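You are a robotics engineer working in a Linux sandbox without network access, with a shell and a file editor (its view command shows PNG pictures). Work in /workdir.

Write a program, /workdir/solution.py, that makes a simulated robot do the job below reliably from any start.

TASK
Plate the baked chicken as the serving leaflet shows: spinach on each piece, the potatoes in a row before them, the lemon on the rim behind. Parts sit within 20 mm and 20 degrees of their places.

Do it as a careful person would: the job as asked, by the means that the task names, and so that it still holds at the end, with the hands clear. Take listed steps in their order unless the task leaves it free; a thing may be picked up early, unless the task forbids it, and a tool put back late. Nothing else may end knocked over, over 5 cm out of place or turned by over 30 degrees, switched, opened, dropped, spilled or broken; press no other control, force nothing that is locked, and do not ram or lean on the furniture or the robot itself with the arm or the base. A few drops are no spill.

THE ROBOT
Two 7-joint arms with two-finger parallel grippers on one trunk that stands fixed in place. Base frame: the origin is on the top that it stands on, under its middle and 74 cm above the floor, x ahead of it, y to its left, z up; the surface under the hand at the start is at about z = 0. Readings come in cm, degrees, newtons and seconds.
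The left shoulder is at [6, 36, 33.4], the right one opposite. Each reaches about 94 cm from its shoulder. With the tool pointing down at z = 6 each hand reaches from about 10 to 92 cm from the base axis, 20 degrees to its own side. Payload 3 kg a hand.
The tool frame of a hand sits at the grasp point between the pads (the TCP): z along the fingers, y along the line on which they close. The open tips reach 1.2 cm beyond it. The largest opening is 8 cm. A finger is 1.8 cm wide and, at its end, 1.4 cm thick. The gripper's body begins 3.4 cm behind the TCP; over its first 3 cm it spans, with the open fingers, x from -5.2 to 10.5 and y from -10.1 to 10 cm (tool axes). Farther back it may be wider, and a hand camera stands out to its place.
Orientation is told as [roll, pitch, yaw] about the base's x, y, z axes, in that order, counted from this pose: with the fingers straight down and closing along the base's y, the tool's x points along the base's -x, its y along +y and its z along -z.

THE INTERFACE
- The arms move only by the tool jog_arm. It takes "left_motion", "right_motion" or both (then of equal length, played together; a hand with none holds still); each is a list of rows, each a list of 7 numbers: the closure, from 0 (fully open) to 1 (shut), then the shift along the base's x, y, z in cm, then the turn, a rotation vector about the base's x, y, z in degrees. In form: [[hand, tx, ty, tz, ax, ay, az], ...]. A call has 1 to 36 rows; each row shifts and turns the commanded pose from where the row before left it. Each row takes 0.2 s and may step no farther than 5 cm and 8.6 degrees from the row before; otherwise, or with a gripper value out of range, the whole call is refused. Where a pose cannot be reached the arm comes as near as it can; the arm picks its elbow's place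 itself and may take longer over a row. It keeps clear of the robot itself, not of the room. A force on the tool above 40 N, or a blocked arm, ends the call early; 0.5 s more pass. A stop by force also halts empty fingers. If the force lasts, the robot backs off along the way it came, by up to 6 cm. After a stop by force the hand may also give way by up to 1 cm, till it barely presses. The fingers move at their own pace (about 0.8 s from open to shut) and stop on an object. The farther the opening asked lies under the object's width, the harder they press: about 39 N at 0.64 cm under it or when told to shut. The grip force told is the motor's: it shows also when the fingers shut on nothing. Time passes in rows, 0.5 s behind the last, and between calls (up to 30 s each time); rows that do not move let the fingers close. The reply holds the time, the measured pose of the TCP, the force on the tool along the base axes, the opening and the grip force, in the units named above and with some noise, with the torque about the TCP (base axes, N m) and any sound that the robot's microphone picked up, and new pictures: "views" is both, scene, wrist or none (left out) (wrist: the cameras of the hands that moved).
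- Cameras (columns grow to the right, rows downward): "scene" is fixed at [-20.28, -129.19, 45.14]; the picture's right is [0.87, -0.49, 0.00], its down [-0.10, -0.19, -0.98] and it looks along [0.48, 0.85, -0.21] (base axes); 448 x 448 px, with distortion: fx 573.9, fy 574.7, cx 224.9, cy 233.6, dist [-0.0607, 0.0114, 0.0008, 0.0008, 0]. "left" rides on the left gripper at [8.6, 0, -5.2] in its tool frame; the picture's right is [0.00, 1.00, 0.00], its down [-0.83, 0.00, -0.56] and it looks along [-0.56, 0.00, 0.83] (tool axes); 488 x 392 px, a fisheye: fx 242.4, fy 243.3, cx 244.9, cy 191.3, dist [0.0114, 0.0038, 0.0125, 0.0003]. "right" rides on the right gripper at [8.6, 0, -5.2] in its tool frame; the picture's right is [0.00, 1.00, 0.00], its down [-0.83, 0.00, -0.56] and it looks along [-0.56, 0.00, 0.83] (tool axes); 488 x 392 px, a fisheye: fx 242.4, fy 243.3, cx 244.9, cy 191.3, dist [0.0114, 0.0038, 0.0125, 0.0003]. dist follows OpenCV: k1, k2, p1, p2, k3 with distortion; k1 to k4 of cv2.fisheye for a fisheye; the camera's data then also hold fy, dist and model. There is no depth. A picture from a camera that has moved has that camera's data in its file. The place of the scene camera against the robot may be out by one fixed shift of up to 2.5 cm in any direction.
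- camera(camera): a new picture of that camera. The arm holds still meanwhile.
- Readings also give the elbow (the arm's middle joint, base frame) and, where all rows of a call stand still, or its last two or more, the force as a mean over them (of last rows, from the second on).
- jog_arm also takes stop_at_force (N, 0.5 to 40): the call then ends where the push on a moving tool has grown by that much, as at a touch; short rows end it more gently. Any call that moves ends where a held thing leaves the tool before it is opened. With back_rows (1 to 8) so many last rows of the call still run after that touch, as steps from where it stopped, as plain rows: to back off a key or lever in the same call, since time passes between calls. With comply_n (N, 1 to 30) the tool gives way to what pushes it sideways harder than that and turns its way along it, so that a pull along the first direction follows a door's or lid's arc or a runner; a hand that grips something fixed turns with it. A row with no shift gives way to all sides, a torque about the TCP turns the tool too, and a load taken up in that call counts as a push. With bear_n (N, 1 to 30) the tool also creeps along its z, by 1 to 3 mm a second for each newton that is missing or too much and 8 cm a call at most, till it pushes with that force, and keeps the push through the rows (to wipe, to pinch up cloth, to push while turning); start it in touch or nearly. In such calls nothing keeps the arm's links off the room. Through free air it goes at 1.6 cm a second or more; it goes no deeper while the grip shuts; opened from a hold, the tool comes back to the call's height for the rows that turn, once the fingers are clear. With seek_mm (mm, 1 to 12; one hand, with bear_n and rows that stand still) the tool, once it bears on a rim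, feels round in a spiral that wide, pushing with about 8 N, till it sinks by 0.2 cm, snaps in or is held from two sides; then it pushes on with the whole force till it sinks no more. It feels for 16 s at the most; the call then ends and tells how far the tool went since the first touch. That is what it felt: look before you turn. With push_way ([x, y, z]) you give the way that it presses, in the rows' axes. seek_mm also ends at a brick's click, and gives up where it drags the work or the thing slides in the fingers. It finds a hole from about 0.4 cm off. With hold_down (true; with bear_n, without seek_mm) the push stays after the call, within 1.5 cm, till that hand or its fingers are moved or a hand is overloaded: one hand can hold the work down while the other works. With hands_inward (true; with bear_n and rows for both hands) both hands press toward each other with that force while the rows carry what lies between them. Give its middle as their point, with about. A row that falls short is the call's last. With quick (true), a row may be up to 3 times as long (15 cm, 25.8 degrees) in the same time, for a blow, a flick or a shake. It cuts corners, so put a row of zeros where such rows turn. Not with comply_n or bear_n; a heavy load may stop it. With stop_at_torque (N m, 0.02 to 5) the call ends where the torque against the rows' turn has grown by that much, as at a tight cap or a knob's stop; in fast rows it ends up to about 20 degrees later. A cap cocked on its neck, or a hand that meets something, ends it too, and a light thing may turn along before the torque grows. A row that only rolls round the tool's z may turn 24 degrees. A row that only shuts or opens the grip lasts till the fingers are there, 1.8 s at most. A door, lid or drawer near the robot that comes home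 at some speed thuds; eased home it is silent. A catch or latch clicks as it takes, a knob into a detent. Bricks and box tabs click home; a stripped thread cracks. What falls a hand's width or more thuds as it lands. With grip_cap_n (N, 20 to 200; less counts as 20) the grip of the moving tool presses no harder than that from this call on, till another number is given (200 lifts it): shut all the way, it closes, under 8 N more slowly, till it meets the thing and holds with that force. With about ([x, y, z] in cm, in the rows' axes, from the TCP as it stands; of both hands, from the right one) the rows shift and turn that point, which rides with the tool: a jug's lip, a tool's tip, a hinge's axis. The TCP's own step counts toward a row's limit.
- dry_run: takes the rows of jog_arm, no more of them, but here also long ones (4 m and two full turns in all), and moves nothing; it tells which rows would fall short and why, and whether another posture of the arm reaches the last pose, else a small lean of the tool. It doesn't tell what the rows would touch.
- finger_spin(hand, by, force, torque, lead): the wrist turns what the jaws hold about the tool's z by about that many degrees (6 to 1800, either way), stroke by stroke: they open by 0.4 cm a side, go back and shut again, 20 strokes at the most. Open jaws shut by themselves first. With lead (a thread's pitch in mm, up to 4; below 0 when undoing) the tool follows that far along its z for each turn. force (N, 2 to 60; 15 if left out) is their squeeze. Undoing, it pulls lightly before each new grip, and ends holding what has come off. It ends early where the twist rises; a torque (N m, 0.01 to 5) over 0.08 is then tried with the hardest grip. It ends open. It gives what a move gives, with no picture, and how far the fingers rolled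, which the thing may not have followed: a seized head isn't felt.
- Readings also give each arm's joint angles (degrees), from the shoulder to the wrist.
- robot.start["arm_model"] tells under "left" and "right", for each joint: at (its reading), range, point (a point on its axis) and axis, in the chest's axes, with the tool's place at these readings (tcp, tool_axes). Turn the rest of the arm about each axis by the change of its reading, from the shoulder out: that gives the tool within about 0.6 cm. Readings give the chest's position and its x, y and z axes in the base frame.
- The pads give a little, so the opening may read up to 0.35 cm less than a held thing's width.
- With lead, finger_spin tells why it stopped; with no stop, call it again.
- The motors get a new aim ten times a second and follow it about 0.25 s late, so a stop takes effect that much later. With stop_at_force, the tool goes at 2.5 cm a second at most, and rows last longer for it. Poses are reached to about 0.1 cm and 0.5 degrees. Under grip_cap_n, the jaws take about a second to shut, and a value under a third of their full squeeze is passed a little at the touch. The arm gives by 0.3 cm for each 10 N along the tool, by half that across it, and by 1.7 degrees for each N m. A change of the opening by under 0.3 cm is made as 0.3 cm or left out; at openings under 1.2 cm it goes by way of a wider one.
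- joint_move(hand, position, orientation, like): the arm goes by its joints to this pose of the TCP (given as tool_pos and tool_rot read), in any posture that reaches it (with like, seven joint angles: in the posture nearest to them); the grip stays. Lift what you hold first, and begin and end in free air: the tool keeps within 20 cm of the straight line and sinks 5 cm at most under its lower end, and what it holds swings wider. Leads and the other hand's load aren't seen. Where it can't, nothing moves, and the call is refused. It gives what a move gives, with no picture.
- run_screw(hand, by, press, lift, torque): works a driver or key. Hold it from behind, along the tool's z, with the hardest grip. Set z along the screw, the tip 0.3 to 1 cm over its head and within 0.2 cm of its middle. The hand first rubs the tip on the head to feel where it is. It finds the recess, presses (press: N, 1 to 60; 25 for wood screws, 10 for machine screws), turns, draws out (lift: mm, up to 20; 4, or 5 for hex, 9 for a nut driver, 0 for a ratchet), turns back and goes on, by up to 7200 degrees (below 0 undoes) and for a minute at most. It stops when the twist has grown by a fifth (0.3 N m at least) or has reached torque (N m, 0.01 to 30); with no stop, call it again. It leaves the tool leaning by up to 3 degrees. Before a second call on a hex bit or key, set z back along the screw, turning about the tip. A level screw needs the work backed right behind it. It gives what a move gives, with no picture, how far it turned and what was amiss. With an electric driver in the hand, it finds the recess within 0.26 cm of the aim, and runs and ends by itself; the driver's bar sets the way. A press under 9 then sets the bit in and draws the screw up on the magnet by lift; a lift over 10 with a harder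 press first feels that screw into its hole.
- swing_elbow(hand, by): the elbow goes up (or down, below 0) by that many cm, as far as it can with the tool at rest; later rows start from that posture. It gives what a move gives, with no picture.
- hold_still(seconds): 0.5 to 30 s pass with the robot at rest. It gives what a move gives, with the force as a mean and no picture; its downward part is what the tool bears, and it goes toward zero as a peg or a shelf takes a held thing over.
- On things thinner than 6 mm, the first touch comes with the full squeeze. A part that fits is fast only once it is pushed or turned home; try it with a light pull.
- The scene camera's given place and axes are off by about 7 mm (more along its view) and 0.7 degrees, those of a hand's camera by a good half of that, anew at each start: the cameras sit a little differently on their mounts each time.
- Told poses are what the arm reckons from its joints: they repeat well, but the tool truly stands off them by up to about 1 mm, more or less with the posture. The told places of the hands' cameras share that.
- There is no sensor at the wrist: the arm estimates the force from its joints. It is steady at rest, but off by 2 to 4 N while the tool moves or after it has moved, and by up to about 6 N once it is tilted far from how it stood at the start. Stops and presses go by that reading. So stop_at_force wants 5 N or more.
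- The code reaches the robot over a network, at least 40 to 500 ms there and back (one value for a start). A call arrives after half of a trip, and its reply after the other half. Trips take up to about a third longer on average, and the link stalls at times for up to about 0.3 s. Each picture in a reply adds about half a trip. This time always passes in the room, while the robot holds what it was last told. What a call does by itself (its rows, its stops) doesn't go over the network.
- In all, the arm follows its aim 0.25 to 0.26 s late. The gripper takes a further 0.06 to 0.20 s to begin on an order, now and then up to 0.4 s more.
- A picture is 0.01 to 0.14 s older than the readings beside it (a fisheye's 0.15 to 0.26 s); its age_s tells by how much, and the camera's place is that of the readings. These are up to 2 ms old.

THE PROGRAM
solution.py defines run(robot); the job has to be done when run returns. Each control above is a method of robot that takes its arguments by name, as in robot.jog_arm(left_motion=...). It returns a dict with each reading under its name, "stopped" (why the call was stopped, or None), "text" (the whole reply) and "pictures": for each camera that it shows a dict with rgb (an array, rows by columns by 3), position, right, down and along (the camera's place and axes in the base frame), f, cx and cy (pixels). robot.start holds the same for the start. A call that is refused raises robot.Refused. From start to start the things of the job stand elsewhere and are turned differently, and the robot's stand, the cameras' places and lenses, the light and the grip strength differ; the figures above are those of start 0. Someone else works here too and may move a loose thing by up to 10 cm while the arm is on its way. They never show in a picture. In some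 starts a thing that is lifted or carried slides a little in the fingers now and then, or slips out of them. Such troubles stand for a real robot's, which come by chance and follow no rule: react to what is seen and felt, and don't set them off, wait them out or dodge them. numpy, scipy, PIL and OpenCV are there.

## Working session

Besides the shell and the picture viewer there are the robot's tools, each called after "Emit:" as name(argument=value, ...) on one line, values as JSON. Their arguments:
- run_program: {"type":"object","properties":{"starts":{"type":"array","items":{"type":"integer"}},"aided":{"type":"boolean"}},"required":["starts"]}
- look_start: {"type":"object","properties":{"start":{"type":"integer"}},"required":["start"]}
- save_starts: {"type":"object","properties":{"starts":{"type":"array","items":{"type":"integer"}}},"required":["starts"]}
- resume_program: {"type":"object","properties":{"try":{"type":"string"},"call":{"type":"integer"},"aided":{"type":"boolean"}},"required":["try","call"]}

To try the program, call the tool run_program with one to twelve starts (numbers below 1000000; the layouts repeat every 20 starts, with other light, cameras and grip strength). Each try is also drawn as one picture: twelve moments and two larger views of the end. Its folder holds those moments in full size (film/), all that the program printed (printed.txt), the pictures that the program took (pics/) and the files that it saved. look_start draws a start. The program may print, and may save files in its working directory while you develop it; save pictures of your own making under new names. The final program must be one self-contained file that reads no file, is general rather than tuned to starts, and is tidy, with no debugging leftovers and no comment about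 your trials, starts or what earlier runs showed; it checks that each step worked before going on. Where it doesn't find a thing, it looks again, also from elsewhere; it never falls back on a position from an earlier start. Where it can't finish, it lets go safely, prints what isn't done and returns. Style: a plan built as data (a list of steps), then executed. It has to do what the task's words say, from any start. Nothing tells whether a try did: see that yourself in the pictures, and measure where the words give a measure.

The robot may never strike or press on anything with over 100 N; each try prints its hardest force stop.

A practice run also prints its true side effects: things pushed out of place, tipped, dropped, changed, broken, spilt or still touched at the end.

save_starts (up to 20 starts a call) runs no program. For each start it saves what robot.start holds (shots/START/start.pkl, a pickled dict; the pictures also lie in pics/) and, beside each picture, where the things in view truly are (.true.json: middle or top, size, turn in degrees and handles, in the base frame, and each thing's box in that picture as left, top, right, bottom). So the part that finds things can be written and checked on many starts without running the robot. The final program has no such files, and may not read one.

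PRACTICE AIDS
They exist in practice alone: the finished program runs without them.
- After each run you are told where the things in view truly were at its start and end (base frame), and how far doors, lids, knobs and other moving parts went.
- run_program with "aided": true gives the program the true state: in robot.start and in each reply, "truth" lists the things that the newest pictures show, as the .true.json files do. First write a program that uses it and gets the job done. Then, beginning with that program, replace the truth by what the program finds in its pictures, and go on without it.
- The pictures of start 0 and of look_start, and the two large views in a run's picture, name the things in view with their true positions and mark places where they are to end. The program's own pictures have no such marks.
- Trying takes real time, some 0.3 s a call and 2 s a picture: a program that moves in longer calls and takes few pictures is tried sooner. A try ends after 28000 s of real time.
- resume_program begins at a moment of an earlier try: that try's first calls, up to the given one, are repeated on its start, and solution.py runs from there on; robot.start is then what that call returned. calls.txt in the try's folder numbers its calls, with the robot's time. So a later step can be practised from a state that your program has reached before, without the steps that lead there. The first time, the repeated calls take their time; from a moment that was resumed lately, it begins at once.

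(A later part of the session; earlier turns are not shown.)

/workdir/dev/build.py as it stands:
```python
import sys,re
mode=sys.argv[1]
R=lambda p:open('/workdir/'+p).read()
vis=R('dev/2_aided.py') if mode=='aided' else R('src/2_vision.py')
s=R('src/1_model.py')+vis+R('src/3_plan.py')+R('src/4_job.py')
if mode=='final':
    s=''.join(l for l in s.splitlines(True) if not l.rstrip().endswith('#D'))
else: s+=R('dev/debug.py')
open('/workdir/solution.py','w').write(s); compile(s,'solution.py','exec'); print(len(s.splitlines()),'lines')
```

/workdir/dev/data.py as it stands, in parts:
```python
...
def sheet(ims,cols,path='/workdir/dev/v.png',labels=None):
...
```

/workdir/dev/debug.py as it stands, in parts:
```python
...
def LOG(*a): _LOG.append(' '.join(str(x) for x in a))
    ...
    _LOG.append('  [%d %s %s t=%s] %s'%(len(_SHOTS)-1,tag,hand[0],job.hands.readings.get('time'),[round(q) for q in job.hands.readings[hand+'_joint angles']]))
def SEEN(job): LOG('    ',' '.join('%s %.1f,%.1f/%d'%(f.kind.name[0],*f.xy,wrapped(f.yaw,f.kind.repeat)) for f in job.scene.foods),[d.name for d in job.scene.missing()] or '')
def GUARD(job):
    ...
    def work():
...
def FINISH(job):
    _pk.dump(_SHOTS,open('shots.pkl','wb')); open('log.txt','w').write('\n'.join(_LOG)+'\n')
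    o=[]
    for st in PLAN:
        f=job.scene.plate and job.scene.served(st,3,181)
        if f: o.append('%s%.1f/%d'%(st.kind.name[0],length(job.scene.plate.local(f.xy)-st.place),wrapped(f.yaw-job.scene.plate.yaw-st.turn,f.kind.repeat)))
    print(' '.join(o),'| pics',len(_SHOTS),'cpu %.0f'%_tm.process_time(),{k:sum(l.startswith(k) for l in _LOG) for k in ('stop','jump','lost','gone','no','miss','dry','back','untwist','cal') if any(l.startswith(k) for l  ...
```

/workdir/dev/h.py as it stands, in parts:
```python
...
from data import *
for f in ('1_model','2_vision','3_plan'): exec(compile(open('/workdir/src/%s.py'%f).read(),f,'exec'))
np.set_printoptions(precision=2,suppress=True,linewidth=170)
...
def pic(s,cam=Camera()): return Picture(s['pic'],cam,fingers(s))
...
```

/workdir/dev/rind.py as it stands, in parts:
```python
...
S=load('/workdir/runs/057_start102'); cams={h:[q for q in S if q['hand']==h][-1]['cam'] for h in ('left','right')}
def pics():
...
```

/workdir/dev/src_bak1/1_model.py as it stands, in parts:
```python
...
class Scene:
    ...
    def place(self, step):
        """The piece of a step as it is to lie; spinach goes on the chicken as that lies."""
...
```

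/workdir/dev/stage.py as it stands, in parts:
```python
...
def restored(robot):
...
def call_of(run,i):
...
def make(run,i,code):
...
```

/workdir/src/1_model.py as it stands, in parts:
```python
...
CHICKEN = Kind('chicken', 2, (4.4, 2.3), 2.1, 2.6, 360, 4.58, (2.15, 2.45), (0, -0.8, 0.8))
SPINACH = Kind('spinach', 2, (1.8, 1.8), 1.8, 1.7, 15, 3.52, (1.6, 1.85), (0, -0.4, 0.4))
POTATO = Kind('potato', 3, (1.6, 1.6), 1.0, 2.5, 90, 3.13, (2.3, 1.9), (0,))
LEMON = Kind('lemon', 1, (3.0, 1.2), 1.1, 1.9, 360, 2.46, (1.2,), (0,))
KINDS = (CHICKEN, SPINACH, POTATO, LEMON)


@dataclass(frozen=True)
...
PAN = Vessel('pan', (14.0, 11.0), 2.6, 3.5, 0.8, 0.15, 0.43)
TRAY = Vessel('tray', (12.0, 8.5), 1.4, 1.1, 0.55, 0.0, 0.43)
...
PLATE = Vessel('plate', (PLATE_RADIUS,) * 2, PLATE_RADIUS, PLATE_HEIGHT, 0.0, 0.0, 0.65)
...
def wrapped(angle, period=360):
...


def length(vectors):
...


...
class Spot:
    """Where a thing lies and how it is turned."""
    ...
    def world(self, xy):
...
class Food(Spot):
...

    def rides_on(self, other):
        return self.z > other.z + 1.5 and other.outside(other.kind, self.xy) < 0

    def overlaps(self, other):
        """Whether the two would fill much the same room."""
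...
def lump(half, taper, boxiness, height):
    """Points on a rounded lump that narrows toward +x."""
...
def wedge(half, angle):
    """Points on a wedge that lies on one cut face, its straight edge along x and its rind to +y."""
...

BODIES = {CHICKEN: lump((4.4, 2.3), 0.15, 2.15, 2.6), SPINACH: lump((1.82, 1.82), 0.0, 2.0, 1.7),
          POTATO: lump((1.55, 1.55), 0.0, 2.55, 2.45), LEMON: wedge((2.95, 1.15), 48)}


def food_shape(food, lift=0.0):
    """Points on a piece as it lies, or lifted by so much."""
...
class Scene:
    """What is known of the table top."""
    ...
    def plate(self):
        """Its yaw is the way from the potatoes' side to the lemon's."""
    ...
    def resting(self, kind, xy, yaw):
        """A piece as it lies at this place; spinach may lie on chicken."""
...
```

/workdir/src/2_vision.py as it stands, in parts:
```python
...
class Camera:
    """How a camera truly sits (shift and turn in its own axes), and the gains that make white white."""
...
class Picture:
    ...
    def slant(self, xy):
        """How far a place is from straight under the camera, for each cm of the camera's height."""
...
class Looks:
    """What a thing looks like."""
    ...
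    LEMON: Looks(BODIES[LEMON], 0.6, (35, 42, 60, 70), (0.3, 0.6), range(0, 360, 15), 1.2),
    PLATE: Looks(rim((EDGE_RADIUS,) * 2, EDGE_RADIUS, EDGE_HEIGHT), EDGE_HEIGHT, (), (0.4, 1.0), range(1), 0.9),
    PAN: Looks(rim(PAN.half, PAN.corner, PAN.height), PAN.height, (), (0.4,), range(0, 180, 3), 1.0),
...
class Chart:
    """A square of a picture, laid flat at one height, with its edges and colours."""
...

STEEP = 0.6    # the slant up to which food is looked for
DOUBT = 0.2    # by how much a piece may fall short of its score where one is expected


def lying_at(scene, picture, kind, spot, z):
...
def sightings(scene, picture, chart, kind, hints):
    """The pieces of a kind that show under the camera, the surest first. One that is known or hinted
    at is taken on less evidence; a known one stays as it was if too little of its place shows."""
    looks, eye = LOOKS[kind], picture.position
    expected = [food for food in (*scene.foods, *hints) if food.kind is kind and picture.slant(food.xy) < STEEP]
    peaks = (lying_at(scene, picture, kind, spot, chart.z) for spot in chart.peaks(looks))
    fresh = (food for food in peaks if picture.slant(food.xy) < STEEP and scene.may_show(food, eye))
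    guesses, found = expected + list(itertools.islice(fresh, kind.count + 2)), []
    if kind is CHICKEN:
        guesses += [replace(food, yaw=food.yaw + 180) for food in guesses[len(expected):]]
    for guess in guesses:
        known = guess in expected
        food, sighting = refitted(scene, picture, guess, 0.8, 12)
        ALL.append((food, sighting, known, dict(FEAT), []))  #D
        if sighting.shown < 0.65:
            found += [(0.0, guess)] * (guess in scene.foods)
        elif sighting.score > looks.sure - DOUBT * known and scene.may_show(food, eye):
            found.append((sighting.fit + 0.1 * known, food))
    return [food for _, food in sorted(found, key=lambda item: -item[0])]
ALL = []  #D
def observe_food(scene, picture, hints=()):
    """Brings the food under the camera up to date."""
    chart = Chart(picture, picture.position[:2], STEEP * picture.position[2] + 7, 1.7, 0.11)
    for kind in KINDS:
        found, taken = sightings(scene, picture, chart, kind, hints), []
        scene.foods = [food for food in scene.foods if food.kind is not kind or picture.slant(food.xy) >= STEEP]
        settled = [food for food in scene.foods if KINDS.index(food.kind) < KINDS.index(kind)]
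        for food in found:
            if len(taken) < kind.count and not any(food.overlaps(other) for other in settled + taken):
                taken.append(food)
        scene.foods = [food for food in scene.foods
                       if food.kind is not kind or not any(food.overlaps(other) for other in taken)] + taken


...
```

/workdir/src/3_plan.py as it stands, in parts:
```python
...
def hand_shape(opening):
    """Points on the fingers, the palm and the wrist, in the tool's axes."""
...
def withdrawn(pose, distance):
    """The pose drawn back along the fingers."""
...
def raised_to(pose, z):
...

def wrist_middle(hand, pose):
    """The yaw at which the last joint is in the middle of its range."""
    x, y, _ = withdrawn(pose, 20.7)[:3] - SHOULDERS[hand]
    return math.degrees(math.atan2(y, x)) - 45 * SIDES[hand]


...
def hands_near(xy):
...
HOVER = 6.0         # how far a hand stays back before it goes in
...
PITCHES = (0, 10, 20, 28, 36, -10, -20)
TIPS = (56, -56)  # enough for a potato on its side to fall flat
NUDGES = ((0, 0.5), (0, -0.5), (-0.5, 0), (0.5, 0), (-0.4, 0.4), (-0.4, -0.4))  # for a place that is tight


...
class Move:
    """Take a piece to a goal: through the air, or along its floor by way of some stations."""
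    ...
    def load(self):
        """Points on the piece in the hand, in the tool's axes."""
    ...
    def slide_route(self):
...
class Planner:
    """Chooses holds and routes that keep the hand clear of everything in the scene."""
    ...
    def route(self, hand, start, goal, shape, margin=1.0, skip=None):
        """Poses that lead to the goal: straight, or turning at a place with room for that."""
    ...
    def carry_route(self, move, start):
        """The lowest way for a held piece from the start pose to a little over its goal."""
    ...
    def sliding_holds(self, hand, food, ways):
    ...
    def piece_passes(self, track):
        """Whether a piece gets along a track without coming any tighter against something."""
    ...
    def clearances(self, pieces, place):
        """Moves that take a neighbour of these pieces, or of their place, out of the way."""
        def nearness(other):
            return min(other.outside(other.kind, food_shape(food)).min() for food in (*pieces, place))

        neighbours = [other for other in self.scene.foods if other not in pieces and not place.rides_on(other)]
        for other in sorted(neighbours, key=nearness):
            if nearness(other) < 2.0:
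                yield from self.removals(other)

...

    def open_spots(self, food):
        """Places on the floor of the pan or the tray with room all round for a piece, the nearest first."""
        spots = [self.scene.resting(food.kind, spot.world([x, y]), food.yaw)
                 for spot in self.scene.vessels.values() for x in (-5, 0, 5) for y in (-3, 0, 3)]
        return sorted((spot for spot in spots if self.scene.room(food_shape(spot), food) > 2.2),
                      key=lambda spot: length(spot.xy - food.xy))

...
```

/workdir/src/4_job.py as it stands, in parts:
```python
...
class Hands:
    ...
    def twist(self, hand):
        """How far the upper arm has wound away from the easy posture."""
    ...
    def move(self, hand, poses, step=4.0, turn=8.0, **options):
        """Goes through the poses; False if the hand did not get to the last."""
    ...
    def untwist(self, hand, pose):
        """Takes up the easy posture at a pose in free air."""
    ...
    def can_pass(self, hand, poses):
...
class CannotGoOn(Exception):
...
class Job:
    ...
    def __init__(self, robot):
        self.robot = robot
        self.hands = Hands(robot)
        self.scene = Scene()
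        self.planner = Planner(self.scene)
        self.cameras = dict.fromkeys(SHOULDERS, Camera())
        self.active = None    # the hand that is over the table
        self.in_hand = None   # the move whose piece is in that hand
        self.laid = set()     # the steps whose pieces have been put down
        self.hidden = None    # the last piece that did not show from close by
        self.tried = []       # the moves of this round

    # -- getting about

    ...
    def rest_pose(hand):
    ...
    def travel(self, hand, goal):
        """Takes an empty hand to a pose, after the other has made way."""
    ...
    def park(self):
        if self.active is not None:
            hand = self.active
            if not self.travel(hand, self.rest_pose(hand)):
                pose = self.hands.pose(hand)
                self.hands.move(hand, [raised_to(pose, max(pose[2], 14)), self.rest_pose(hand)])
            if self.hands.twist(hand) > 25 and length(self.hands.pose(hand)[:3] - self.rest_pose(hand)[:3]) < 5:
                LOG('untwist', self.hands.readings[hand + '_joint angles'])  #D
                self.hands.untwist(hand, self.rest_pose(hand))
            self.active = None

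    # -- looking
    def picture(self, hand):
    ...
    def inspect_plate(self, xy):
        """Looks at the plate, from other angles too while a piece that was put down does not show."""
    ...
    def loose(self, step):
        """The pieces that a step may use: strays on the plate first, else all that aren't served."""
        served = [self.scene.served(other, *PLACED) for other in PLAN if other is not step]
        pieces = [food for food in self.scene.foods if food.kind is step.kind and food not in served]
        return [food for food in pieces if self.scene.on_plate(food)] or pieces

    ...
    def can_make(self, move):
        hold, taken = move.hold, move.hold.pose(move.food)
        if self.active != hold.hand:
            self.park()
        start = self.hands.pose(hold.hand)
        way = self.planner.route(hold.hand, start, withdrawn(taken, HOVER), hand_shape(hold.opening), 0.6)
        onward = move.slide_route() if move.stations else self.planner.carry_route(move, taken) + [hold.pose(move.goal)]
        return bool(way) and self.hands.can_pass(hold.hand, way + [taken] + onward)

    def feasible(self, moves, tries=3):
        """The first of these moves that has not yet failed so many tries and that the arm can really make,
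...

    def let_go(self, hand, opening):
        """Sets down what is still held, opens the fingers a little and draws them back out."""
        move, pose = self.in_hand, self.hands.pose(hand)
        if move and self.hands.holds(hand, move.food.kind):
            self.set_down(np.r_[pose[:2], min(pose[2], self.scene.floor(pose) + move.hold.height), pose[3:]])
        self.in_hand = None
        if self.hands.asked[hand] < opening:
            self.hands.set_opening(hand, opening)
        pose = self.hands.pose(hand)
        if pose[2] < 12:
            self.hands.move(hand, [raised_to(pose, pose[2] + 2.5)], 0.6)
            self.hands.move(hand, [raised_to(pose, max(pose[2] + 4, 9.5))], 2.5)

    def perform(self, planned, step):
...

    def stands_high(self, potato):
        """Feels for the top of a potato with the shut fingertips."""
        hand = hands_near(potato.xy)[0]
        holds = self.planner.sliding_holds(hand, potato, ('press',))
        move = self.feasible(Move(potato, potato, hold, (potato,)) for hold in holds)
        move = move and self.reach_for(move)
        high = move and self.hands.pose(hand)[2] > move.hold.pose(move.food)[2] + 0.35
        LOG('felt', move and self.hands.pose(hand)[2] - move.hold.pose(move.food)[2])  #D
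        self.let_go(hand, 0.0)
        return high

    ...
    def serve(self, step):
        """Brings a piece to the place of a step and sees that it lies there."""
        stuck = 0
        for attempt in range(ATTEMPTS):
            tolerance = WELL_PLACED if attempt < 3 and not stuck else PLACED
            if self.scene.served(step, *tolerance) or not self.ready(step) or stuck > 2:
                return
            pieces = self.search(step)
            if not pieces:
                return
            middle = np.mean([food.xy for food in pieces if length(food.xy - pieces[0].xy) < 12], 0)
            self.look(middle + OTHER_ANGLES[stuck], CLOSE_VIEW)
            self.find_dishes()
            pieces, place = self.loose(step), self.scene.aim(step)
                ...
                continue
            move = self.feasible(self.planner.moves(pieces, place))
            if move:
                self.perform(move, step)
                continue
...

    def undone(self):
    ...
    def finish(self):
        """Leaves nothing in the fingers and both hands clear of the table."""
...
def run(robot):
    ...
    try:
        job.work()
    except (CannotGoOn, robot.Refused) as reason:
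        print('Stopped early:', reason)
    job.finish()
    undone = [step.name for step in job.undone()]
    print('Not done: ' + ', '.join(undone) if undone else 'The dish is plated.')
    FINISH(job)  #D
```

View /workdir/dev/v.png

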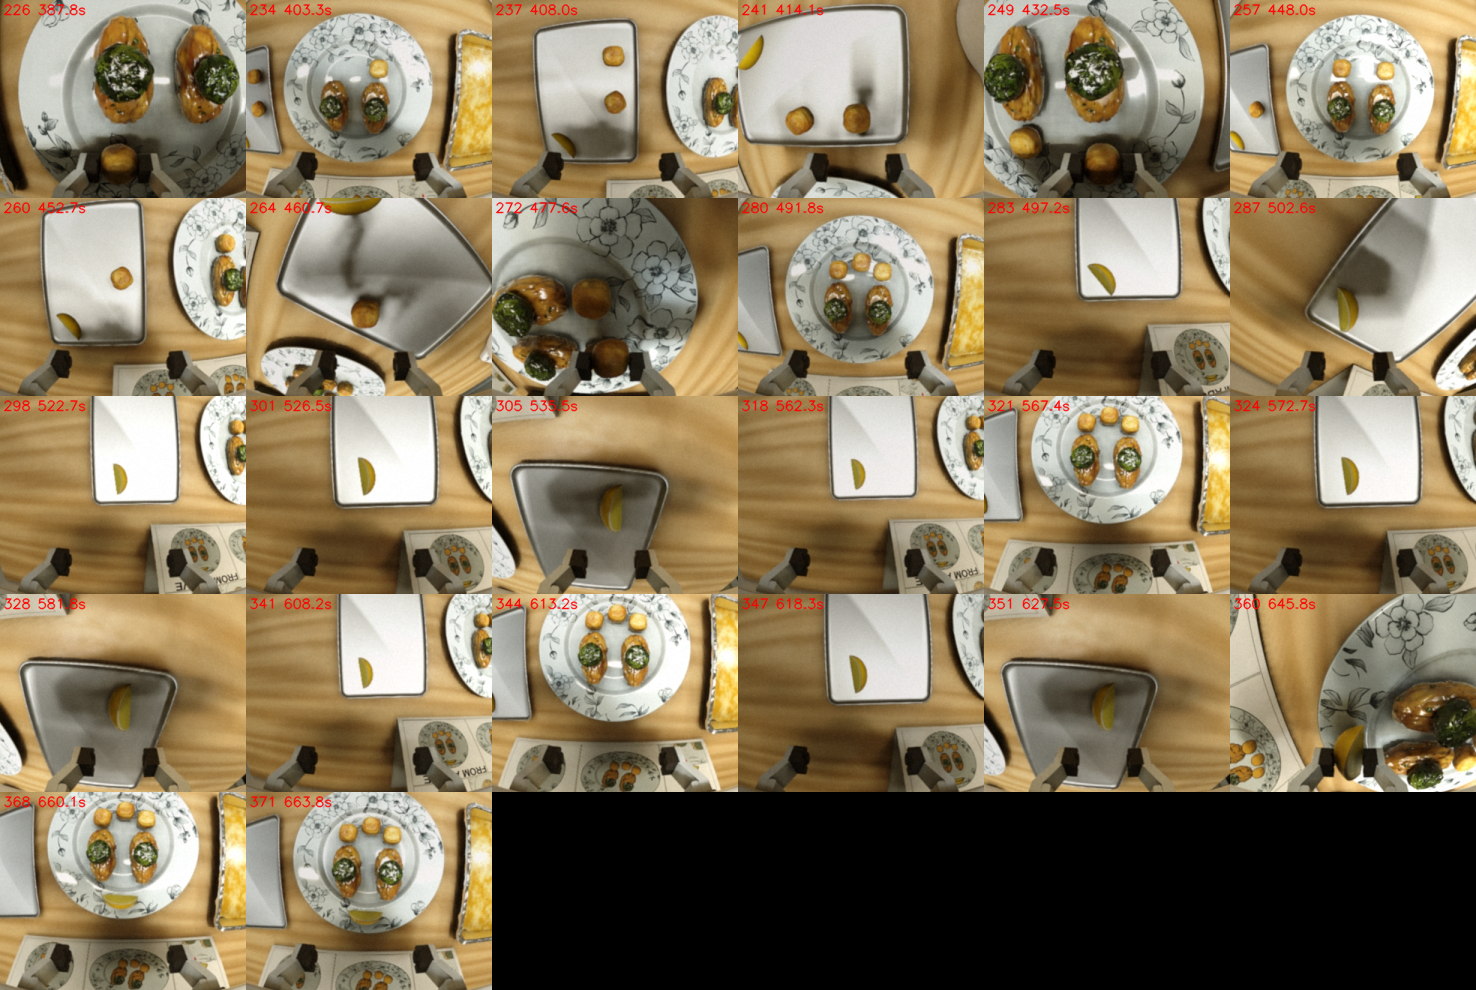

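```bash
cd /workdir && python3 - <<'E'
import sys,glob,json; sys.path.insert(0,'dev')
from data import *
fs=sorted(glob.glob('runs/056_start106/pics/*_[lr]*.png'))
calls=[l.split() for l in open('runs/056_start106/calls.txt')]
cam=[c for c in calls if c[-1]=='camera']; fs=[f for f in fs if not f.split('/')[-1].startswith('000')]
sel=list(zip(cam,fs))[14:44]
ims=[cv2.resize(cv2.imread(f)[:330,40:450,::-1],(246,198),interpolation=cv2.INTER_AREA) for c,f in sel]
sheet(ims,6,labels=['%s %ss'%(c[0],c[1]) for c,f in sel])
E
sed -n 304,360p runs/056_start106/calls.txt | tr '\n' ';'; echo; grep -h "passed its limit" runs/0[45]*_start*/log.txt | wc -l; for f in runs/05*_start*/log.txt; do grep -B3 -A2 "passed its limit" $f | grep -v "^seen\|^   " | cut -c1-150 | sed "s|^|${f:5:12} |"; done | head -90
```

```text
304 535.2 s jog_arm;305 535.5 s camera;306 537.1 s jog_arm;307 539.8 s jog_arm;308 542.4 s jog_arm;309 543.8 s jog_arm;310 545.5 s jog_arm;311 547.6 s jog_arm;312 549.7 s jog_arm;313 551.2 s jog_arm;314 553.2 s jog_arm;315 554.4 s jog_arm;316 560.8 s jog_arm;317 562.0 s jog_arm;318 562.3 s camera;319 565.9 s jog_arm;320 567.1 s jog_arm;321 567.4 s camera;322 571.2 s jog_arm;323 572.4 s jog_arm;324 572.7 s camera;325 574.0 s dry_run;326 580.3 s jog_arm;327 581.5 s jog_arm;328 581.8 s camera;329 583.3 s jog_arm;330 586.3 s jog_arm;331 588.7 s jog_arm;332 590.0 s jog_arm;333 591.8 s jog_arm;334 593.2 s jog_arm;335 595.5 s jog_arm;336 597.1 s jog_arm;337 599.0 s jog_arm;338 600.2 s jog_arm;339 606.6 s jog_arm;340 607.8 s jog_arm;341 608.2 s camera;342 611.7 s jog_arm;343 612.9 s jog_arm;344 613.2 s camera;345 616.9 s jog_arm;346 618.0 s jog_arm;347 618.3 s camera;348 619.6 s dry_run;349 626.0 s jog_arm;350 627.2 s jog_arm;351 627.5 s camera;352 629.0 s jog_arm;353 631.8 s jog_arm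;354 634.3 s jog_arm;355 635.7 s jog_arm;356 637.0 s jog_arm;357 638.9 s jog_arm;358 641.4 s jog_arm;359 645.5 s jog_arm;360 645.8 s camera;
13
051_start81/   [19 close_look l t=134.5] [11, -3, 28, 166, 6, 16, 31]
051_start81/ press z -0.12 [-1.5, 1.6, 7.7]
051_start81/ stop stopped in row 3 (left hand): the force on the tool passed its limit a [32.9 15.   4.2  0.1 -0.2 -2.9]
051_start81/   [20 perform l t=149.9] [2, -4, 26, 144, 13, 59, 20]
051_start81/ --
051_start81/   [55 close_look r t=510.6] [-7, 9, 16, 158, -9, 14, -112]
051_start81/ stop stopped in row 8 (right hand): the force on the tool changed by as muc [ 4.410e+01 -2.920e+01  1.700e+00  0.000e+00 -1.000e-01  1.257e+02]
051_start81/ stop stopped in row 1 (right hand): the force on the tool passed its limit  [ 44.  -29.2   1.6   0.    0.  126.1]
051_start81/ pinch 2.06 2.20/8.5
051_start81/   [56 goal_as_seen r t=527.3] [33, 22, 2, 140, -16, 13, -46]
051_start86/   [46 close_look r t=391.8] [8, 3, 1, 166, 0, 11, -176]
051_start86/ stop stopped in row 9 (right hand): the force on the tool changed by as muc [ 39.7 -30.5   1.6   0.    0.  185.4]
051_start86/ stop stopped in row 3 (right hand): the force on the tool passed its limit  [ 39.8 -30.5   1.6   0.    0.  185.4]
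051_start86/ pinch 2.06 2.25/6.6
051_start86/   [47 goal_as_seen r t=409.3] [73, 23, -24, 143, 18, 13, -52]
053_start101   [52 close_look r t=491.5] [-9, 8, 17, 159, -9, 14, -112]
053_start101 stop stopped in row 9 (right hand): the force on the tool changed by as muc [ 43.9 -29.4   1.6   0.    0.3 125.7]
053_start101 stop stopped in row 1 (right hand): the force on the tool passed its limit  [ 4.390e+01 -2.950e+01  1.600e+00 -1.000e-01  1.000e-01  1.257e+02]
053_start101 pinch 2.06 2.22/7.4
053_start101   [53 goal_as_seen r t=508.9] [32, 22, 2, 140, -17, 13, -46]
053_start90/   [53 close_look r t=499.9] [-25, 8, 42, 162, -21, 13, -17]
053_start90/ stop stopped in row 8 (right hand): the force on the tool changed by as muc [ 39.2 -22.7   1.7   0.2  -0.1  51. ]
053_start90/ stop stopped in row 3 (right hand): the force on the tool passed its limit  [ 39.2 -22.6   1.9   0.2  -0.1  51. ]
053_start90/ pinch 2.06 2.12/3.1
053_start90/   [54 goal_as_seen r t=519.6] [5, 34, 42, 130, -59, 30, 2]
053_start99/ middle potato right press slide [ 30.3  -6.    4.4   0.    0.  -24. ] [30.2 -6.1  4.4  0.   0.  -9. ] 0.0
053_start99/   [53 close_look r t=450.5] [29, 2, 21, 159, -3, 19, 77]
053_start99/ stop stopped in row 3 (right hand): the force on the tool passed its limit  [ 30.2  -6.    4.4  -0.4   0.1 -19. ]
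053_start99/ press z 0.04 [-1.4, -1.5, 0.9]
053_start99/   [54 perform r t=465.7] [18, 0, 22, 139, 15, 57, 30]
055_start88/   [11 close_look r t=477.6] [-9, -9, 33, 170, 34, 26, 33]
055_start88/ stop stopped in row 7 (right hand): the force on the tool passed its limit  [ 32.6 -24.4   4.3   0.    9.8 -45.3]
055_start88/ felt 0.15000000000000036
055_start88/   [12 serve r t=489.4] [-12, -3, 29, 152, 10, 51, 10]
055_start88/ --
055_start88/ lemon right pinch  [ 41.3 -30.1   1.6  -0.    0.  -81. ] [44.5 -0.8  3.2 -6.4  0.  89. ] 3.8
055_start88/   [17 close_look r t=530.9] [-5, 5, 13, 163, -5, 12, 94]
055_start88/ stop stopped in row 8 (right hand): the force on the tool passed its limit  [ 41.3 -30.1   1.6  -0.1   0.  -80.8]
055_start88/ pinch 2.06 2.28/8.5
055_start88/ stop stopped in row 12 (right hand): the held thing left the tool; the comm [ 42.5 -17.2   5.4  -2.8   0.2  -5.7]
057_start102 left chicken left press slide [ 35.   34.    4.2   0.   10.  -10. ] [ 34.6  32.1   4.2   0.   10.  -10. ] 0.0
057_start102   [22 close_look l t=157.3] [-6, -6, 11, 167, 1, 29, -6]
057_start102 stop stopped in row 7 (left hand): the force on the tool passed its limit a [35.1 34.   4.4 -0.1 10.2 -6.7]
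057_start102 stop stopped in row 3 (left hand): the force on the tool passed its limit a [35.1 34.   4.4 -0.1 10.2 -6.7]
057_start102 press z 0.12 [-0.7, 0.1, 0.7]
057_start102   [23 perform l t=175.4] [-6, -9, 11, 149, 4, 60, 2]
```

View /workdir/dev/v.png

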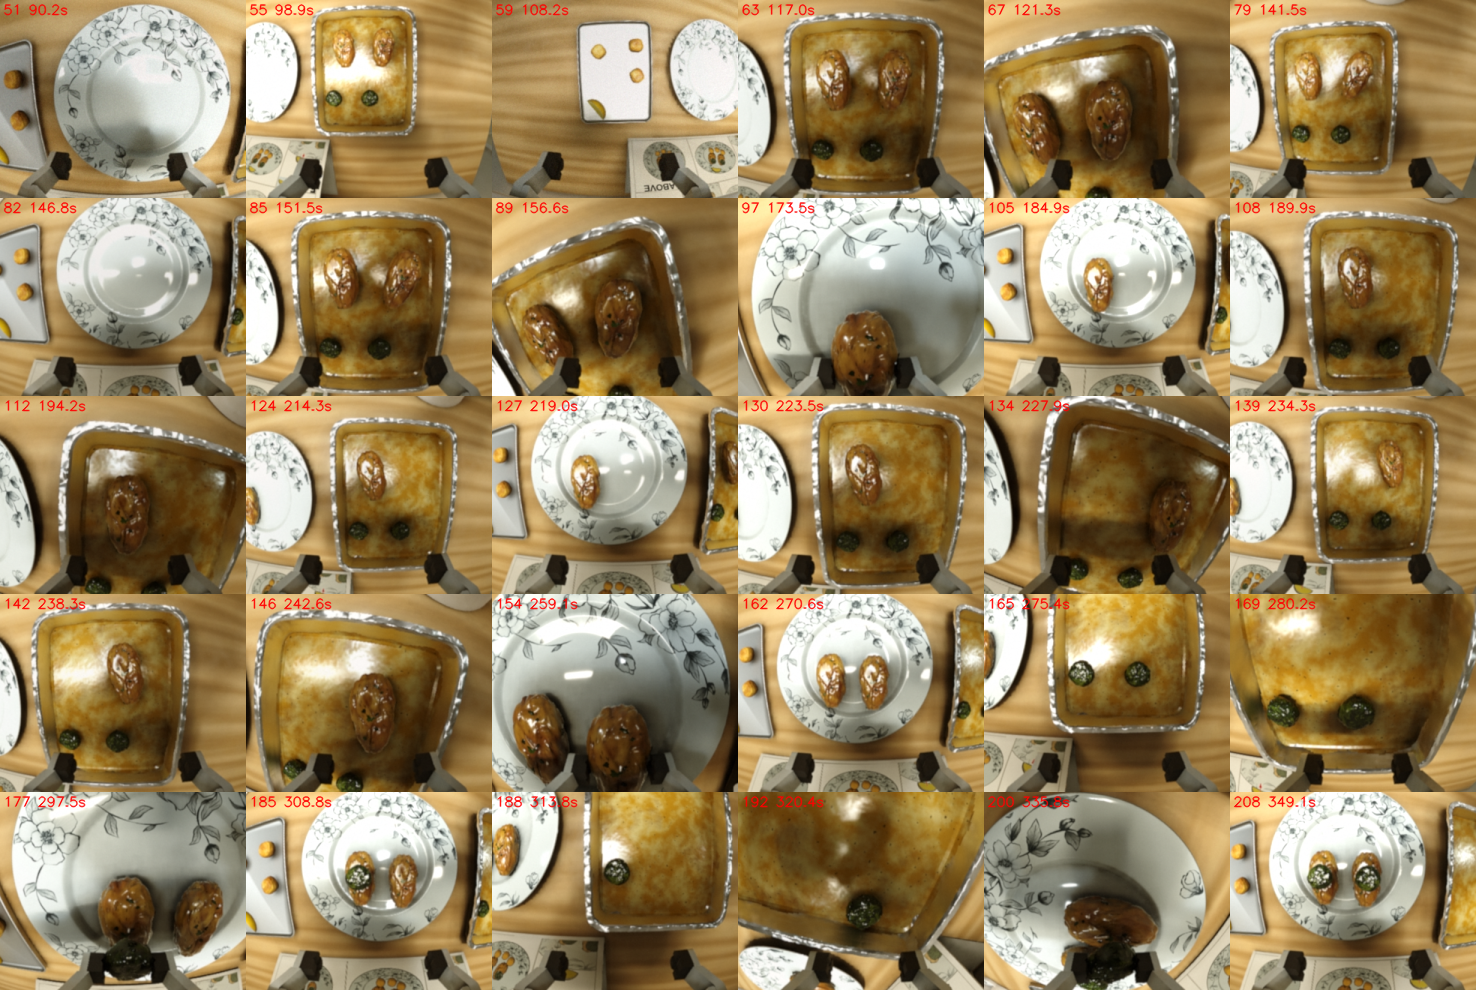

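```bash
cd /workdir && python3 - <<'E'
def sub(p,a,b):
    s=open(p).read(); assert s.count(a)==1,(p,a,s.count(a)); open(p,'w').write(s.replace(a,b))
M,V,P,J=('src/%s.py'%n for n in ('1_model','2_vision','3_plan','4_job'))
sub(M,"""KINDS = (CHICKEN, SPINACH, POTATO, LEMON)
""","""KINDS = (CHICKEN, SPINACH, POTATO, LEMON)
UPTURNED = replace(LEMON, half=(3.0, 0.9), corner=0.85, height=2.1, repeat=180)  # a fallen wedge, on its rind
""")
sub(M,"""    def rides_on(self, other):
""","""    def is_a(self, kind):
        \"\"\"Whether it is that food, whichever way up it lies.\"\"\"
        return self.kind.name == kind.name

    def rides_on(self, other):
""")
sub(M,"""BODIES = {CHICKEN: lump((4.4, 2.3), 0.15, 2.15, 2.6), SPINACH: lump((1.82, 1.82), 0.0, 2.0, 1.7),
          POTATO: lump((1.55, 1.55), 0.0, 2.55, 2.45), LEMON: wedge((2.95, 1.15), 48)}
""","""def upturned_wedge(half_length, height, angle):
    \"\"\"Points on a wedge that stands on its rind, its straight edge on top.\"\"\"
    rind = [(half_length * math.sin(t), height * math.cos(t)) for t in np.linspace(-np.pi / 2, np.pi / 2, 17)]
    return np.array([[x, r * math.sin(turn), height - r * math.cos(turn)]
                     for x, r in rind for turn in np.radians(np.linspace(-angle / 2, angle / 2, 5))])


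BODIES = {CHICKEN: lump((4.4, 2.3), 0.15, 2.15, 2.6), SPINACH: lump((1.82, 1.82), 0.0, 2.0, 1.7),
          POTATO: lump((1.55, 1.55), 0.0, 2.55, 2.45), LEMON: wedge((2.95, 1.15), 48),
          UPTURNED: upturned_wedge(2.95, 2.1, 48)}
""")
sub(V,"""    PLATE: Looks(""","""    UPTURNED: Looks(BODIES[UPTURNED], 0.9, (35, 42, 60, 70), (0.3, 0.5), range(0, 180, 15), 1.2),
    PLATE: Looks(""")
sub(V,"""DOUBT = 0.2    # by how much a piece may fall short of its score where one is expected
""","""DOUBT = 0.2    # by how much a piece may fall short of its score where one is expected
UNLIKELY = 0.2  # by how much the outline of an upturned wedge has to fit better than the usual one
""")
sub(V,"""STEEP = 0.6    # the""","""STEEP = 0.6     # the""")
sub(V,"""DOUBT = 0.2    # by""","""DOUBT = 0.2     # by""")
sub(V,"""    expected = [food for food in (*scene.foods, *hints) if food.kind is kind and picture.slant(food.xy) < STEEP]
""","""    expected = [food for food in (*scene.foods, *hints) if food.is_a(kind) and picture.slant(food.xy) < STEEP]
""")
sub(V,"""        guesses += [replace(food, yaw=food.yaw + 180) for food in guesses[len(expected):]]
""","""        guesses += [replace(food, yaw=food.yaw + 180) for food in guesses[len(expected):]]
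    elif kind is LEMON:
        guesses += [replace(food, kind=UPTURNED) for food in guesses[len(expected):]]
""")
sub(V,"""            found.append((sighting.fit + 0.1 * known, food))
""","""            found.append((sighting.fit + 0.1 * known - UNLIKELY * (food.kind is UPTURNED), food))
""")
sub(V,"""    for kind in KINDS:
        found, taken = sightings(scene, picture, chart, kind, hints), []
        scene.foods = [food for food in scene.foods if food.kind is not kind or picture.slant(food.xy) >= STEEP]
        settled = [food for food in scene.foods if KINDS.index(food.kind) < KINDS.index(kind)]
""","""    for rank, kind in enumerate(KINDS):
        found, taken = sightings(scene, picture, chart, kind, hints), []
        scene.foods = [food for food in scene.foods if not food.is_a(kind) or picture.slant(food.xy) >= STEEP]
        settled = [food for food in scene.foods if food.kind in KINDS[:rank]]
""")
sub(V,"""                       if food.kind is not kind or not any(food.overlaps(other) for other in taken)] + taken
""","""                       if not food.is_a(kind) or not any(food.overlaps(other) for other in taken)] + taken
""")
sub(P,"""TIPS = (56, -56)  # enough for a potato on its side to fall flat
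""","""TIPS = (56, -56)  # enough for a potato on its side to fall flat
ROLL = 2.7        # how far the edge of an upturned wedge is drawn aside for it to fall flat
""")
sub(P,"""def wrist_middle(hand, pose):
""","""def cleared(pose):
    \"\"\"The pose drawn back until the fingers are above the food.\"\"\"
    return raised_to(pose, max(pose[2] + 6.5, 9.5))


def wrist_middle(hand, pose):
""")
sub(P,"""    def open_spots(self, food):
""","""    def rollings(self, food, yaw):
        \"\"\"Moves that roll an upturned wedge onto a cut face, if need be after dragging it along to where there
        is room. The face that leaves it nearer to a yaw comes first.\"\"\"
        hand = hands_near(food.xy)[0]
        holds = self.sliding_holds(hand, food, ('press',))
        sides = (-1, 1) if abs(wrapped(food.yaw - yaw)) < 90 else (1, -1)
        for room, side, along in itertools.product((1.5, 0.5, 0.0), sides, (0, 2, -2, 4, -4, 6, -6)):
            start = self.scene.resting(food.kind, food.world([along, 0]), food.yaw)
            flat = self.scene.resting(LEMON, start.world([0, 2 * side]), food.yaw + 90 * (1 + side))
            if (self.scene.room(food_shape(flat), food) > room and max(start.z, flat.z) < food.z + 0.4
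                    and self.piece_passes([food, start])):
                goal = replace(start, xy=start.world([0, ROLL * side]))
                moves = (Move(food, goal, hold, (start,)) for hold in holds)
                yield from itertools.islice(filter(self.hand_follows, moves), 1)

    def open_spots(self, food):
""")
sub(P,"""        neighbours = [other for other in self.scene.foods if other not in pieces and not place.rides_on(other)]
""","""        neighbours = [other for other in self.scene.foods
                      if other not in pieces and other.kind is not UPTURNED and not place.rides_on(other)]
""")
sub(J,"""        self.tried = []       # the moves of this round
""","""        self.tried = []       # the moves of this round
        self.left = Spot(np.zeros(2), 0.0)  # the last piece as it was when the hand left it
""")
sub(J,"""        if self.active is not None:
            hand = self.active
            if not self.travel(hand, self.rest_pose(hand)):
                pose = self.hands.pose(hand)
                self.hands.move(hand, [raised_to(pose, max(pose[2], 14)), self.rest_pose(hand)])
            if self.hands.twist(hand) > 25 and length(self.hands.pose(hand)[:3] - self.rest_pose(hand)[:3]) < 5:
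                LOG('untwist', self.hands.readings[hand + '_joint angles'])  #D
                self.hands.untwist(hand, self.rest_pose(hand))
            self.active = None
""","""        \"\"\"Takes the working hand out to its side; upright and over everything if there is no other route.\"\"\"
        if self.active is None:
            return
        hand, rest = self.active, self.rest_pose(self.active)
        if not self.travel(hand, rest):
            x, y, z, _, _, yaw = self.hands.pose(hand)
            self.hands.move(hand, [np.array([min(x, rest[0]), y, max(z, 14), 0, 0, yaw]),
                                   np.array([rest[0], y, 40, 0, 0, yaw])])
            self.hands.move(hand, [rest])
        pose = self.hands.pose(hand)
        if pose[2] > 30 and (self.hands.twist(hand) > 25 or length(pose - rest) > 5):
            LOG('untwist', self.hands.readings[hand + '_joint angles'])  #D
            self.hands.untwist(hand, rest)
        if length(self.hands.pose(hand)[:3] - rest[:3]) > 15:
            raise CannotGoOn('the %s arm does not get out of the way' % hand)
        self.active = None
""")
sub(J,"""        pieces = [food for food in self.scene.foods if food.kind is step.kind and food not in served]
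""","""        pieces = [food for food in self.scene.foods if food.is_a(step.kind) and food not in served]
""")
sub(J,"""        hold, taken = move.hold, move.hold.pose(move.food)
        if self.active != hold.hand:
            self.park()
        start = self.hands.pose(hold.hand)
        way = self.planner.route(hold.hand, start, withdrawn(taken, HOVER), hand_shape(hold.opening), 0.6)
        onward = move.slide_route() if move.stations else self.planner.carry_route(move, taken) + [hold.pose(move.goal)]
        return bool(way) and self.hands.can_pass(hold.hand, way + [taken] + onward)
""","""        \"\"\"Whether the arm can get to the piece, make the move and get away again.\"\"\"
        hold, taken, shape = move.hold, move.hold.pose(move.food), hand_shape(move.hold.opening)
        if self.active != hold.hand:
            self.park()
        way = self.planner.route(hold.hand, self.hands.pose(hold.hand), withdrawn(taken, HOVER), shape, 0.6)
        onward = move.slide_route() if move.stations else self.planner.carry_route(move, taken) + [hold.pose(move.goal)]
        away = self.planner.route(hold.hand, cleared(onward[-1]), self.rest_pose(hold.hand), shape, 0.6)
        if not away: LOG('trap', onward[-1].round())  #D
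        return bool(way and away) and self.hands.can_pass(hold.hand, way + [taken] + onward)
""")
sub(J,"""            self.hands.move(hand, [raised_to(pose, max(pose[2] + 4, 9.5))], 2.5)
""","""            self.hands.move(hand, [cleared(pose)], 2.5)
""")
s=open(J).read(); print(s[s.index('    def let_go'):s.index('    def stands_high')])
E
```

```text
    def let_go(self, hand, opening):
        """Sets down what is still held, opens the fingers a little and draws them back out."""
        move, pose = self.in_hand, self.hands.pose(hand)
        if move and self.hands.holds(hand, move.food.kind):
            self.set_down(np.r_[pose[:2], min(pose[2], self.scene.floor(pose) + move.hold.height), pose[3:]])
        self.in_hand = None
        if self.hands.asked[hand] < opening:
            self.hands.set_opening(hand, opening)
        pose = self.hands.pose(hand)
        if pose[2] < 12:
            self.hands.move(hand, [raised_to(pose, pose[2] + 2.5)], 0.6)
            self.hands.move(hand, [cleared(pose)], 2.5)

    def perform(self, planned, step):
        """Makes a move, then looks at what came of it. Gives the place where the hand left the piece."""
        LOG(step and step.name, planned.hold.hand, planned.hold.way, 'slide' * bool(planned.stations), planned.hold.pose(planned.food).round(1), planned.hold.pose(planned.goal).round(1), planned.hold.opening)  #D
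        self.tried.append(planned)
        hand, move = planned.hold.hand, self.reach_for(planned)
        arrived = move is not None
        if arrived and move.stations:
            self.slide(move)
        elif arrived:
            arrived = self.carry(move)
        left_at = self.hands.pose(hand)[:2]
        fell = self.in_hand is not None and not self.hands.holds(hand, planned.food.kind)
        self.let_go(hand, planned.hold.release(planned.food.kind))
        self.scene.exchange((move or planned).food, None)
        if arrived and step and not move.stations:
            self.laid.add(step)
        else:
            self.look(left_at, WIDE_VIEW - 3, [move.goal] if arrived else [])
            self.find_dishes()
        if move and self.scene.on_plate(move.goal) and not move.stations:
            self.inspect_plate(move.goal.xy)
        if fell and step and step.kind is POTATO:
            self.lay_flat(left_at)
        return left_at
```

```bash
cd /workdir && python3 - <<'E'
def sub(p,a,b):
    s=open(p).read(); assert s.count(a)==1,(p,a,s.count(a)); open(p,'w').write(s.replace(a,b))
M,V,P,J=('src/%s.py'%n for n in ('1_model','2_vision','3_plan','4_job'))
sub(P,"max(pose[2] + 6.5, 9.5)","max(pose[2] + 4, 9.5)")
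sub(J,"""        self.left = Spot(np.zeros(2), 0.0)  # the last piece as it was when the hand left it
""","""        self.lemon_yaw = 0.0  # as it was when a hand last left it
""")
sub(J,"""        left_at = self.hands.pose(hand)[:2]
""","""        left_at = self.hands.pose(hand)[:2]
        if move and move.food.kind is LEMON:
            self.lemon_yaw = self.hands.pose(hand)[5] - move.hold.turn
""")
sub(J,"""            move = self.feasible(self.planner.moves(pieces, place))
""","""            upturned = next((food for food in pieces if food.kind is UPTURNED), None)
            move = self.feasible(self.planner.rollings(upturned, self.lemon_yaw) if upturned
                                 else self.planner.moves(pieces, place))
""")
sub(J,"""    try:
        job.work()
    except (CannotGoOn, robot.Refused) as reason:
        print('Stopped early:', reason)
    job.finish()
""","""    for part in (job.work, job.finish):
        try:
            part()
        except (CannotGoOn, robot.Refused) as reason:
            print('Stopped early:', reason)
""")
sub('dev/debug.py',"'untwist','cal')","'untwist','trap','cal')")
sub('dev/debug.py',"(f.kind.name[0],*f.xy","('U' if f.kind is UPTURNED else f.kind.name[0],*f.xy")
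E
python3 dev/build.py dev; cat > dev/rind3.py <<'E'
exec(open('/workdir/dev/rind.py').read().split("if __name__")[0])
def sc_of(s):
    sc=Scene(); sc.dishes={k:Spot(*s['dishes'][k.name]) for k in (PLATE,PAN,TRAY) if k.name in s['dishes']}; sc.leaflet=s['leaflet'] and Spot(*s['leaflet']); K={k.name:k for k in KINDS}
    for k,xy,yaw in sorted(s['foods'],key=lambda q:q[0]): sc.foods.append(sc.resting(K[k],xy,yaw))
    return sc
if sys.argv[1]=='a':
    sc=sc_of(S[-1]); sc.foods=[f for f in sc.foods if f.kind is not LEMON]
    for n,p in list(pics())[:12]:
        observe_food(sc,p); print(n,'%.2f'%p.slant(np.array([39.6,-13.2])),[('U' if f.kind is UPTURNED else 'l',f.xy.round(1),f.yaw) for f in sc.foods if f.is_a(LEMON)])
    u=[f for f in sc.foods if f.kind is UPTURNED][0]; P=Planner(sc)
    for m in itertools.islice(P.rollings(u,168),4): print(m.stations[0].xy,m.goal.xy,m.hold)
n=bad=0
for d in sorted(glob.glob('/workdir/runs/05[13]_start*'))[(sys.argv[1]=='b')::2]:
    R=load(d)
    for i,s in enumerate(R):
        if s['tag'] not in('serve','inspect_plate','perform','search','find_dishes'): continue
        sc=sc_of(s); p=pic(s,Camera(*s['cam']))
        chart = Chart(p, p.position[:2], STEEP * p.position[2] + 7, 1.7, 0.11); f=sightings(sc,p,chart,LEMON,()); n+=1
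        if f and f[0].kind is UPTURNED: bad+=1; print(d[-12:],i,f[0].xy,[(q[0],q[1]) for q in s['foods'] if q[0]=='lemon'])
print(n,bad)
E
(python3 dev/rind3.py a > /tmp/a.txt 2>&1 & python3 dev/rind3.py b > /tmp/b.txt 2>&1; wait); cat /tmp/a.txt /tmp/b.txt
```

```text
1617 lines
294 0.12 [('U', array([ 39.7, -13.1]), np.int64(168))]
297 0.61 [('U', array([ 39.7, -13.1]), np.int64(168))]
300 0.03 [('U', array([ 39.6, -13. ]), np.int64(168))]
304 0.64 [('U', array([ 39.6, -13. ]), np.int64(168))]
312 0.51 [('U', array([ 39.5, -12.7]), np.int64(165))]
315 0.01 [('U', array([ 39.7, -13. ]), np.int64(168))]
319 0.21 [('U', array([ 39.8, -13.1]), np.int64(165))]
322 0.63 [('U', array([ 39.8, -13.1]), np.int64(165))]
330 0.51 [('U', array([ 39.5, -12.7]), np.int64(165))]
334 0.21 [('U', array([ 39.8, -13.2]), np.int64(165))]
337 0.64 [('U', array([ 39.8, -13.2]), np.int64(165))]
346 0.51 [('U', array([ 39.5, -12.7]), np.int64(165))]
[ 41.48 -13.17] [ 42.18 -10.56] Hold(hand='right', way='press', turn=180, pitch=0, shift=0, height=3.3, opening=0.0)
[ 39.55 -12.65] [ 40.25 -10.04] Hold(hand='right', way='press', turn=180, pitch=0, shift=0, height=3.3, opening=0.0)
[ 41.48 -13.17] [ 42.18 -10.56] Hold(hand='right', way='press', turn=180, pitch=0, shift=0, height=3.3, opening=0.0)
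[ 43.41 -13.69] [ 44.11 -11.08] Hold(hand='right', way='press', turn=180, pitch=0, shift=0, height=3.3, opening=0.0)
318 0
279 0
```

```bash
cd /workdir && python3 - <<'E'
import sys; sys.path.insert(0,'/workdir/dev')
from stage import make
make('057_start102',52,'''
def run(robot):
    job=restored(robot); job.begin=job.survey=lambda:None; GUARD(job); job.lemon_yaw=160
    job.work(); job.finish(); print([s.name for s in job.undone()]); FINISH(job)
''')
E
```

```text
resume 057_start102 266
```

Emit:
resume_program(try="056_start102", call=257)

```text
start 102: the program ran to its end; ended at 575 s after 45 calls; force stops 1, the hardest at 40 N; side effects: none; picture: runs/058_start102/film.png
truly, at the start (base frame, cm): flowered serving plate middle [30.5, 1.8, 1.1], turned -89.0 degrees; baked chicken piece middle [27.3, 35.7, 1.7], turned -7.0 degrees; creamed spinach clump middle [36.6, 39.3, 1.3], turned -50.0 degrees; baked chicken piece middle [27.3, 27.3, 1.7], turned 7.0 degrees; creamed spinach clump middle [40.0, 24.3, 1.3], turned 106.0 degrees; roast potato middle [24.3, -21.7, 1.7], turned -84.0 degrees; roast potato middle [26.3, -30.1, 1.7], turned -144.0 degrees; roast potato middle [31.0, -20.6, 1.7], turned 169.0 degrees; lemon wedge middle [40.7, -20.1, 1.3], turned 112.0 degrees; small foil-lined pan middle [32.3, 31.5, 1.8], turned -90.0 degrees; serving leaflet middle [57.3, 3.0, 13.3], turned -90.0 degrees; steel tray middle [31.7, -24.4, 0.6], turned -84.0 degrees
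truly, at the end (base frame, cm): flowered serving plate middle [30.5, 1.8, 1.1], turned -89.0 degrees; baked chicken piece middle [33.3, -1.5, 2.0], turned 6.0 degrees; creamed spinach clump middle [33.1, -1.5, 4.1], turned -47.0 degrees; baked chicken piece middle [33.1, 5.3, 2.0], turned 1.0 degrees; creamed spinach clump middle [33.0, 5.5, 4.2], turned 118.0 degrees; roast potato middle [26.7, -2.1, 1.9], turned 92.0 degrees; roast potato middle [26.6, 5.4, 1.9], turned 98.0 degrees; roast potato middle [25.5, 1.7, 1.9], turned 179.0 degrees; lemon wedge middle [40.7, 1.9, 2.9], turned -89.0 degrees
[]
c0.4/6 c0.6/0 s0.3/0 s0.8/0 p0.3/0 p0.2/-5 p0.3/0 l0.5/-1 | pics 8 cpu 6 {'stop': 1}
```

```bash
cd /workdir && grep -v "^     " runs/058_start102/log.txt | cut -c1-170; python3 - <<'E'
import sys; sys.path.insert(0,'/workdir/dev')
from stage import make,call_of
make('057_start104',43,'''
def run(robot):
    job=restored(robot); job.begin=job.survey=lambda:None; GUARD(job); job.hands.asked['right']=3.9
    print(job.hands.pose('right').round(1)); job.park(); print(job.hands.pose('right').round(1), job.hands.readings['right_joint angles'])
    job.inspect_plate(job.scene.plate.xy)
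    job.work(); job.finish(); print([s.name for s in job.undone()]); FINISH(job)
''')
c=call_of('057_start104',43); print(open('/workdir/runs/057_start104/calls.txt').read().splitlines()[c-1:c+9])
E
```

```text
  [0 serve r t=494.6] [13, 10, 6, 135, 7, 55, 14]
lemon right press slide [ 39.8 -12.9   3.3   0.    0.   15. ] [ 42.4 -10.8   3.3   0.    0.   15. ] 0.0
  [1 close_look r t=499.9] [23, 7, 11, 154, -5, 18, 24]
seen [0. 0.] 0
stop stopped in row 7 (right hand): the force on the tool changed by as muc [ 39.8 -12.8   3.5  -0.1   0.   14.8]
press z 0.16 [-2.7, -0.6, 5.5]
  [2 perform r t=519.8] [18, 12, 10, 123, 8, 63, 23]
  [3 serve r t=523.8] [18, 11, 10, 125, 8, 63, 23]
lemon right pinch  [ 41.8 -11.2   1.2  -0.    0.  -12. ] [40.6  1.9  3.2 -6.4  0.  91. ] 3.3
  [4 close_look r t=529.3] [28, 14, 6, 149, -4, 17, 50]
seen [-0.1  0. ] -3
pinch 2.06 2.24/7.7
  [5 goal_as_seen r t=549.3] [28, 26, 17, 135, -36, 20, -14]
put 2.24/7.9
  [6 inspect_plate r t=564.6] [25, 17, 18, 120, 10, 59, 37]
  [7 inspect_plate r t=568.8] [26, 14, 20, 126, 11, 56, 38]
resume 057_start104 220
['220 363.5 s camera', '221 365.7 s jog_arm', '222 367.7 s jog_arm', '223 369.2 s jog_arm', '224 371.3 s jog_arm', '225 372.5 s jog_arm', '226 373.9 s jog_arm', '227 375.4 s jog_arm', '228 379.5 s jog_arm', '229 380.6 s jog_arm']
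```

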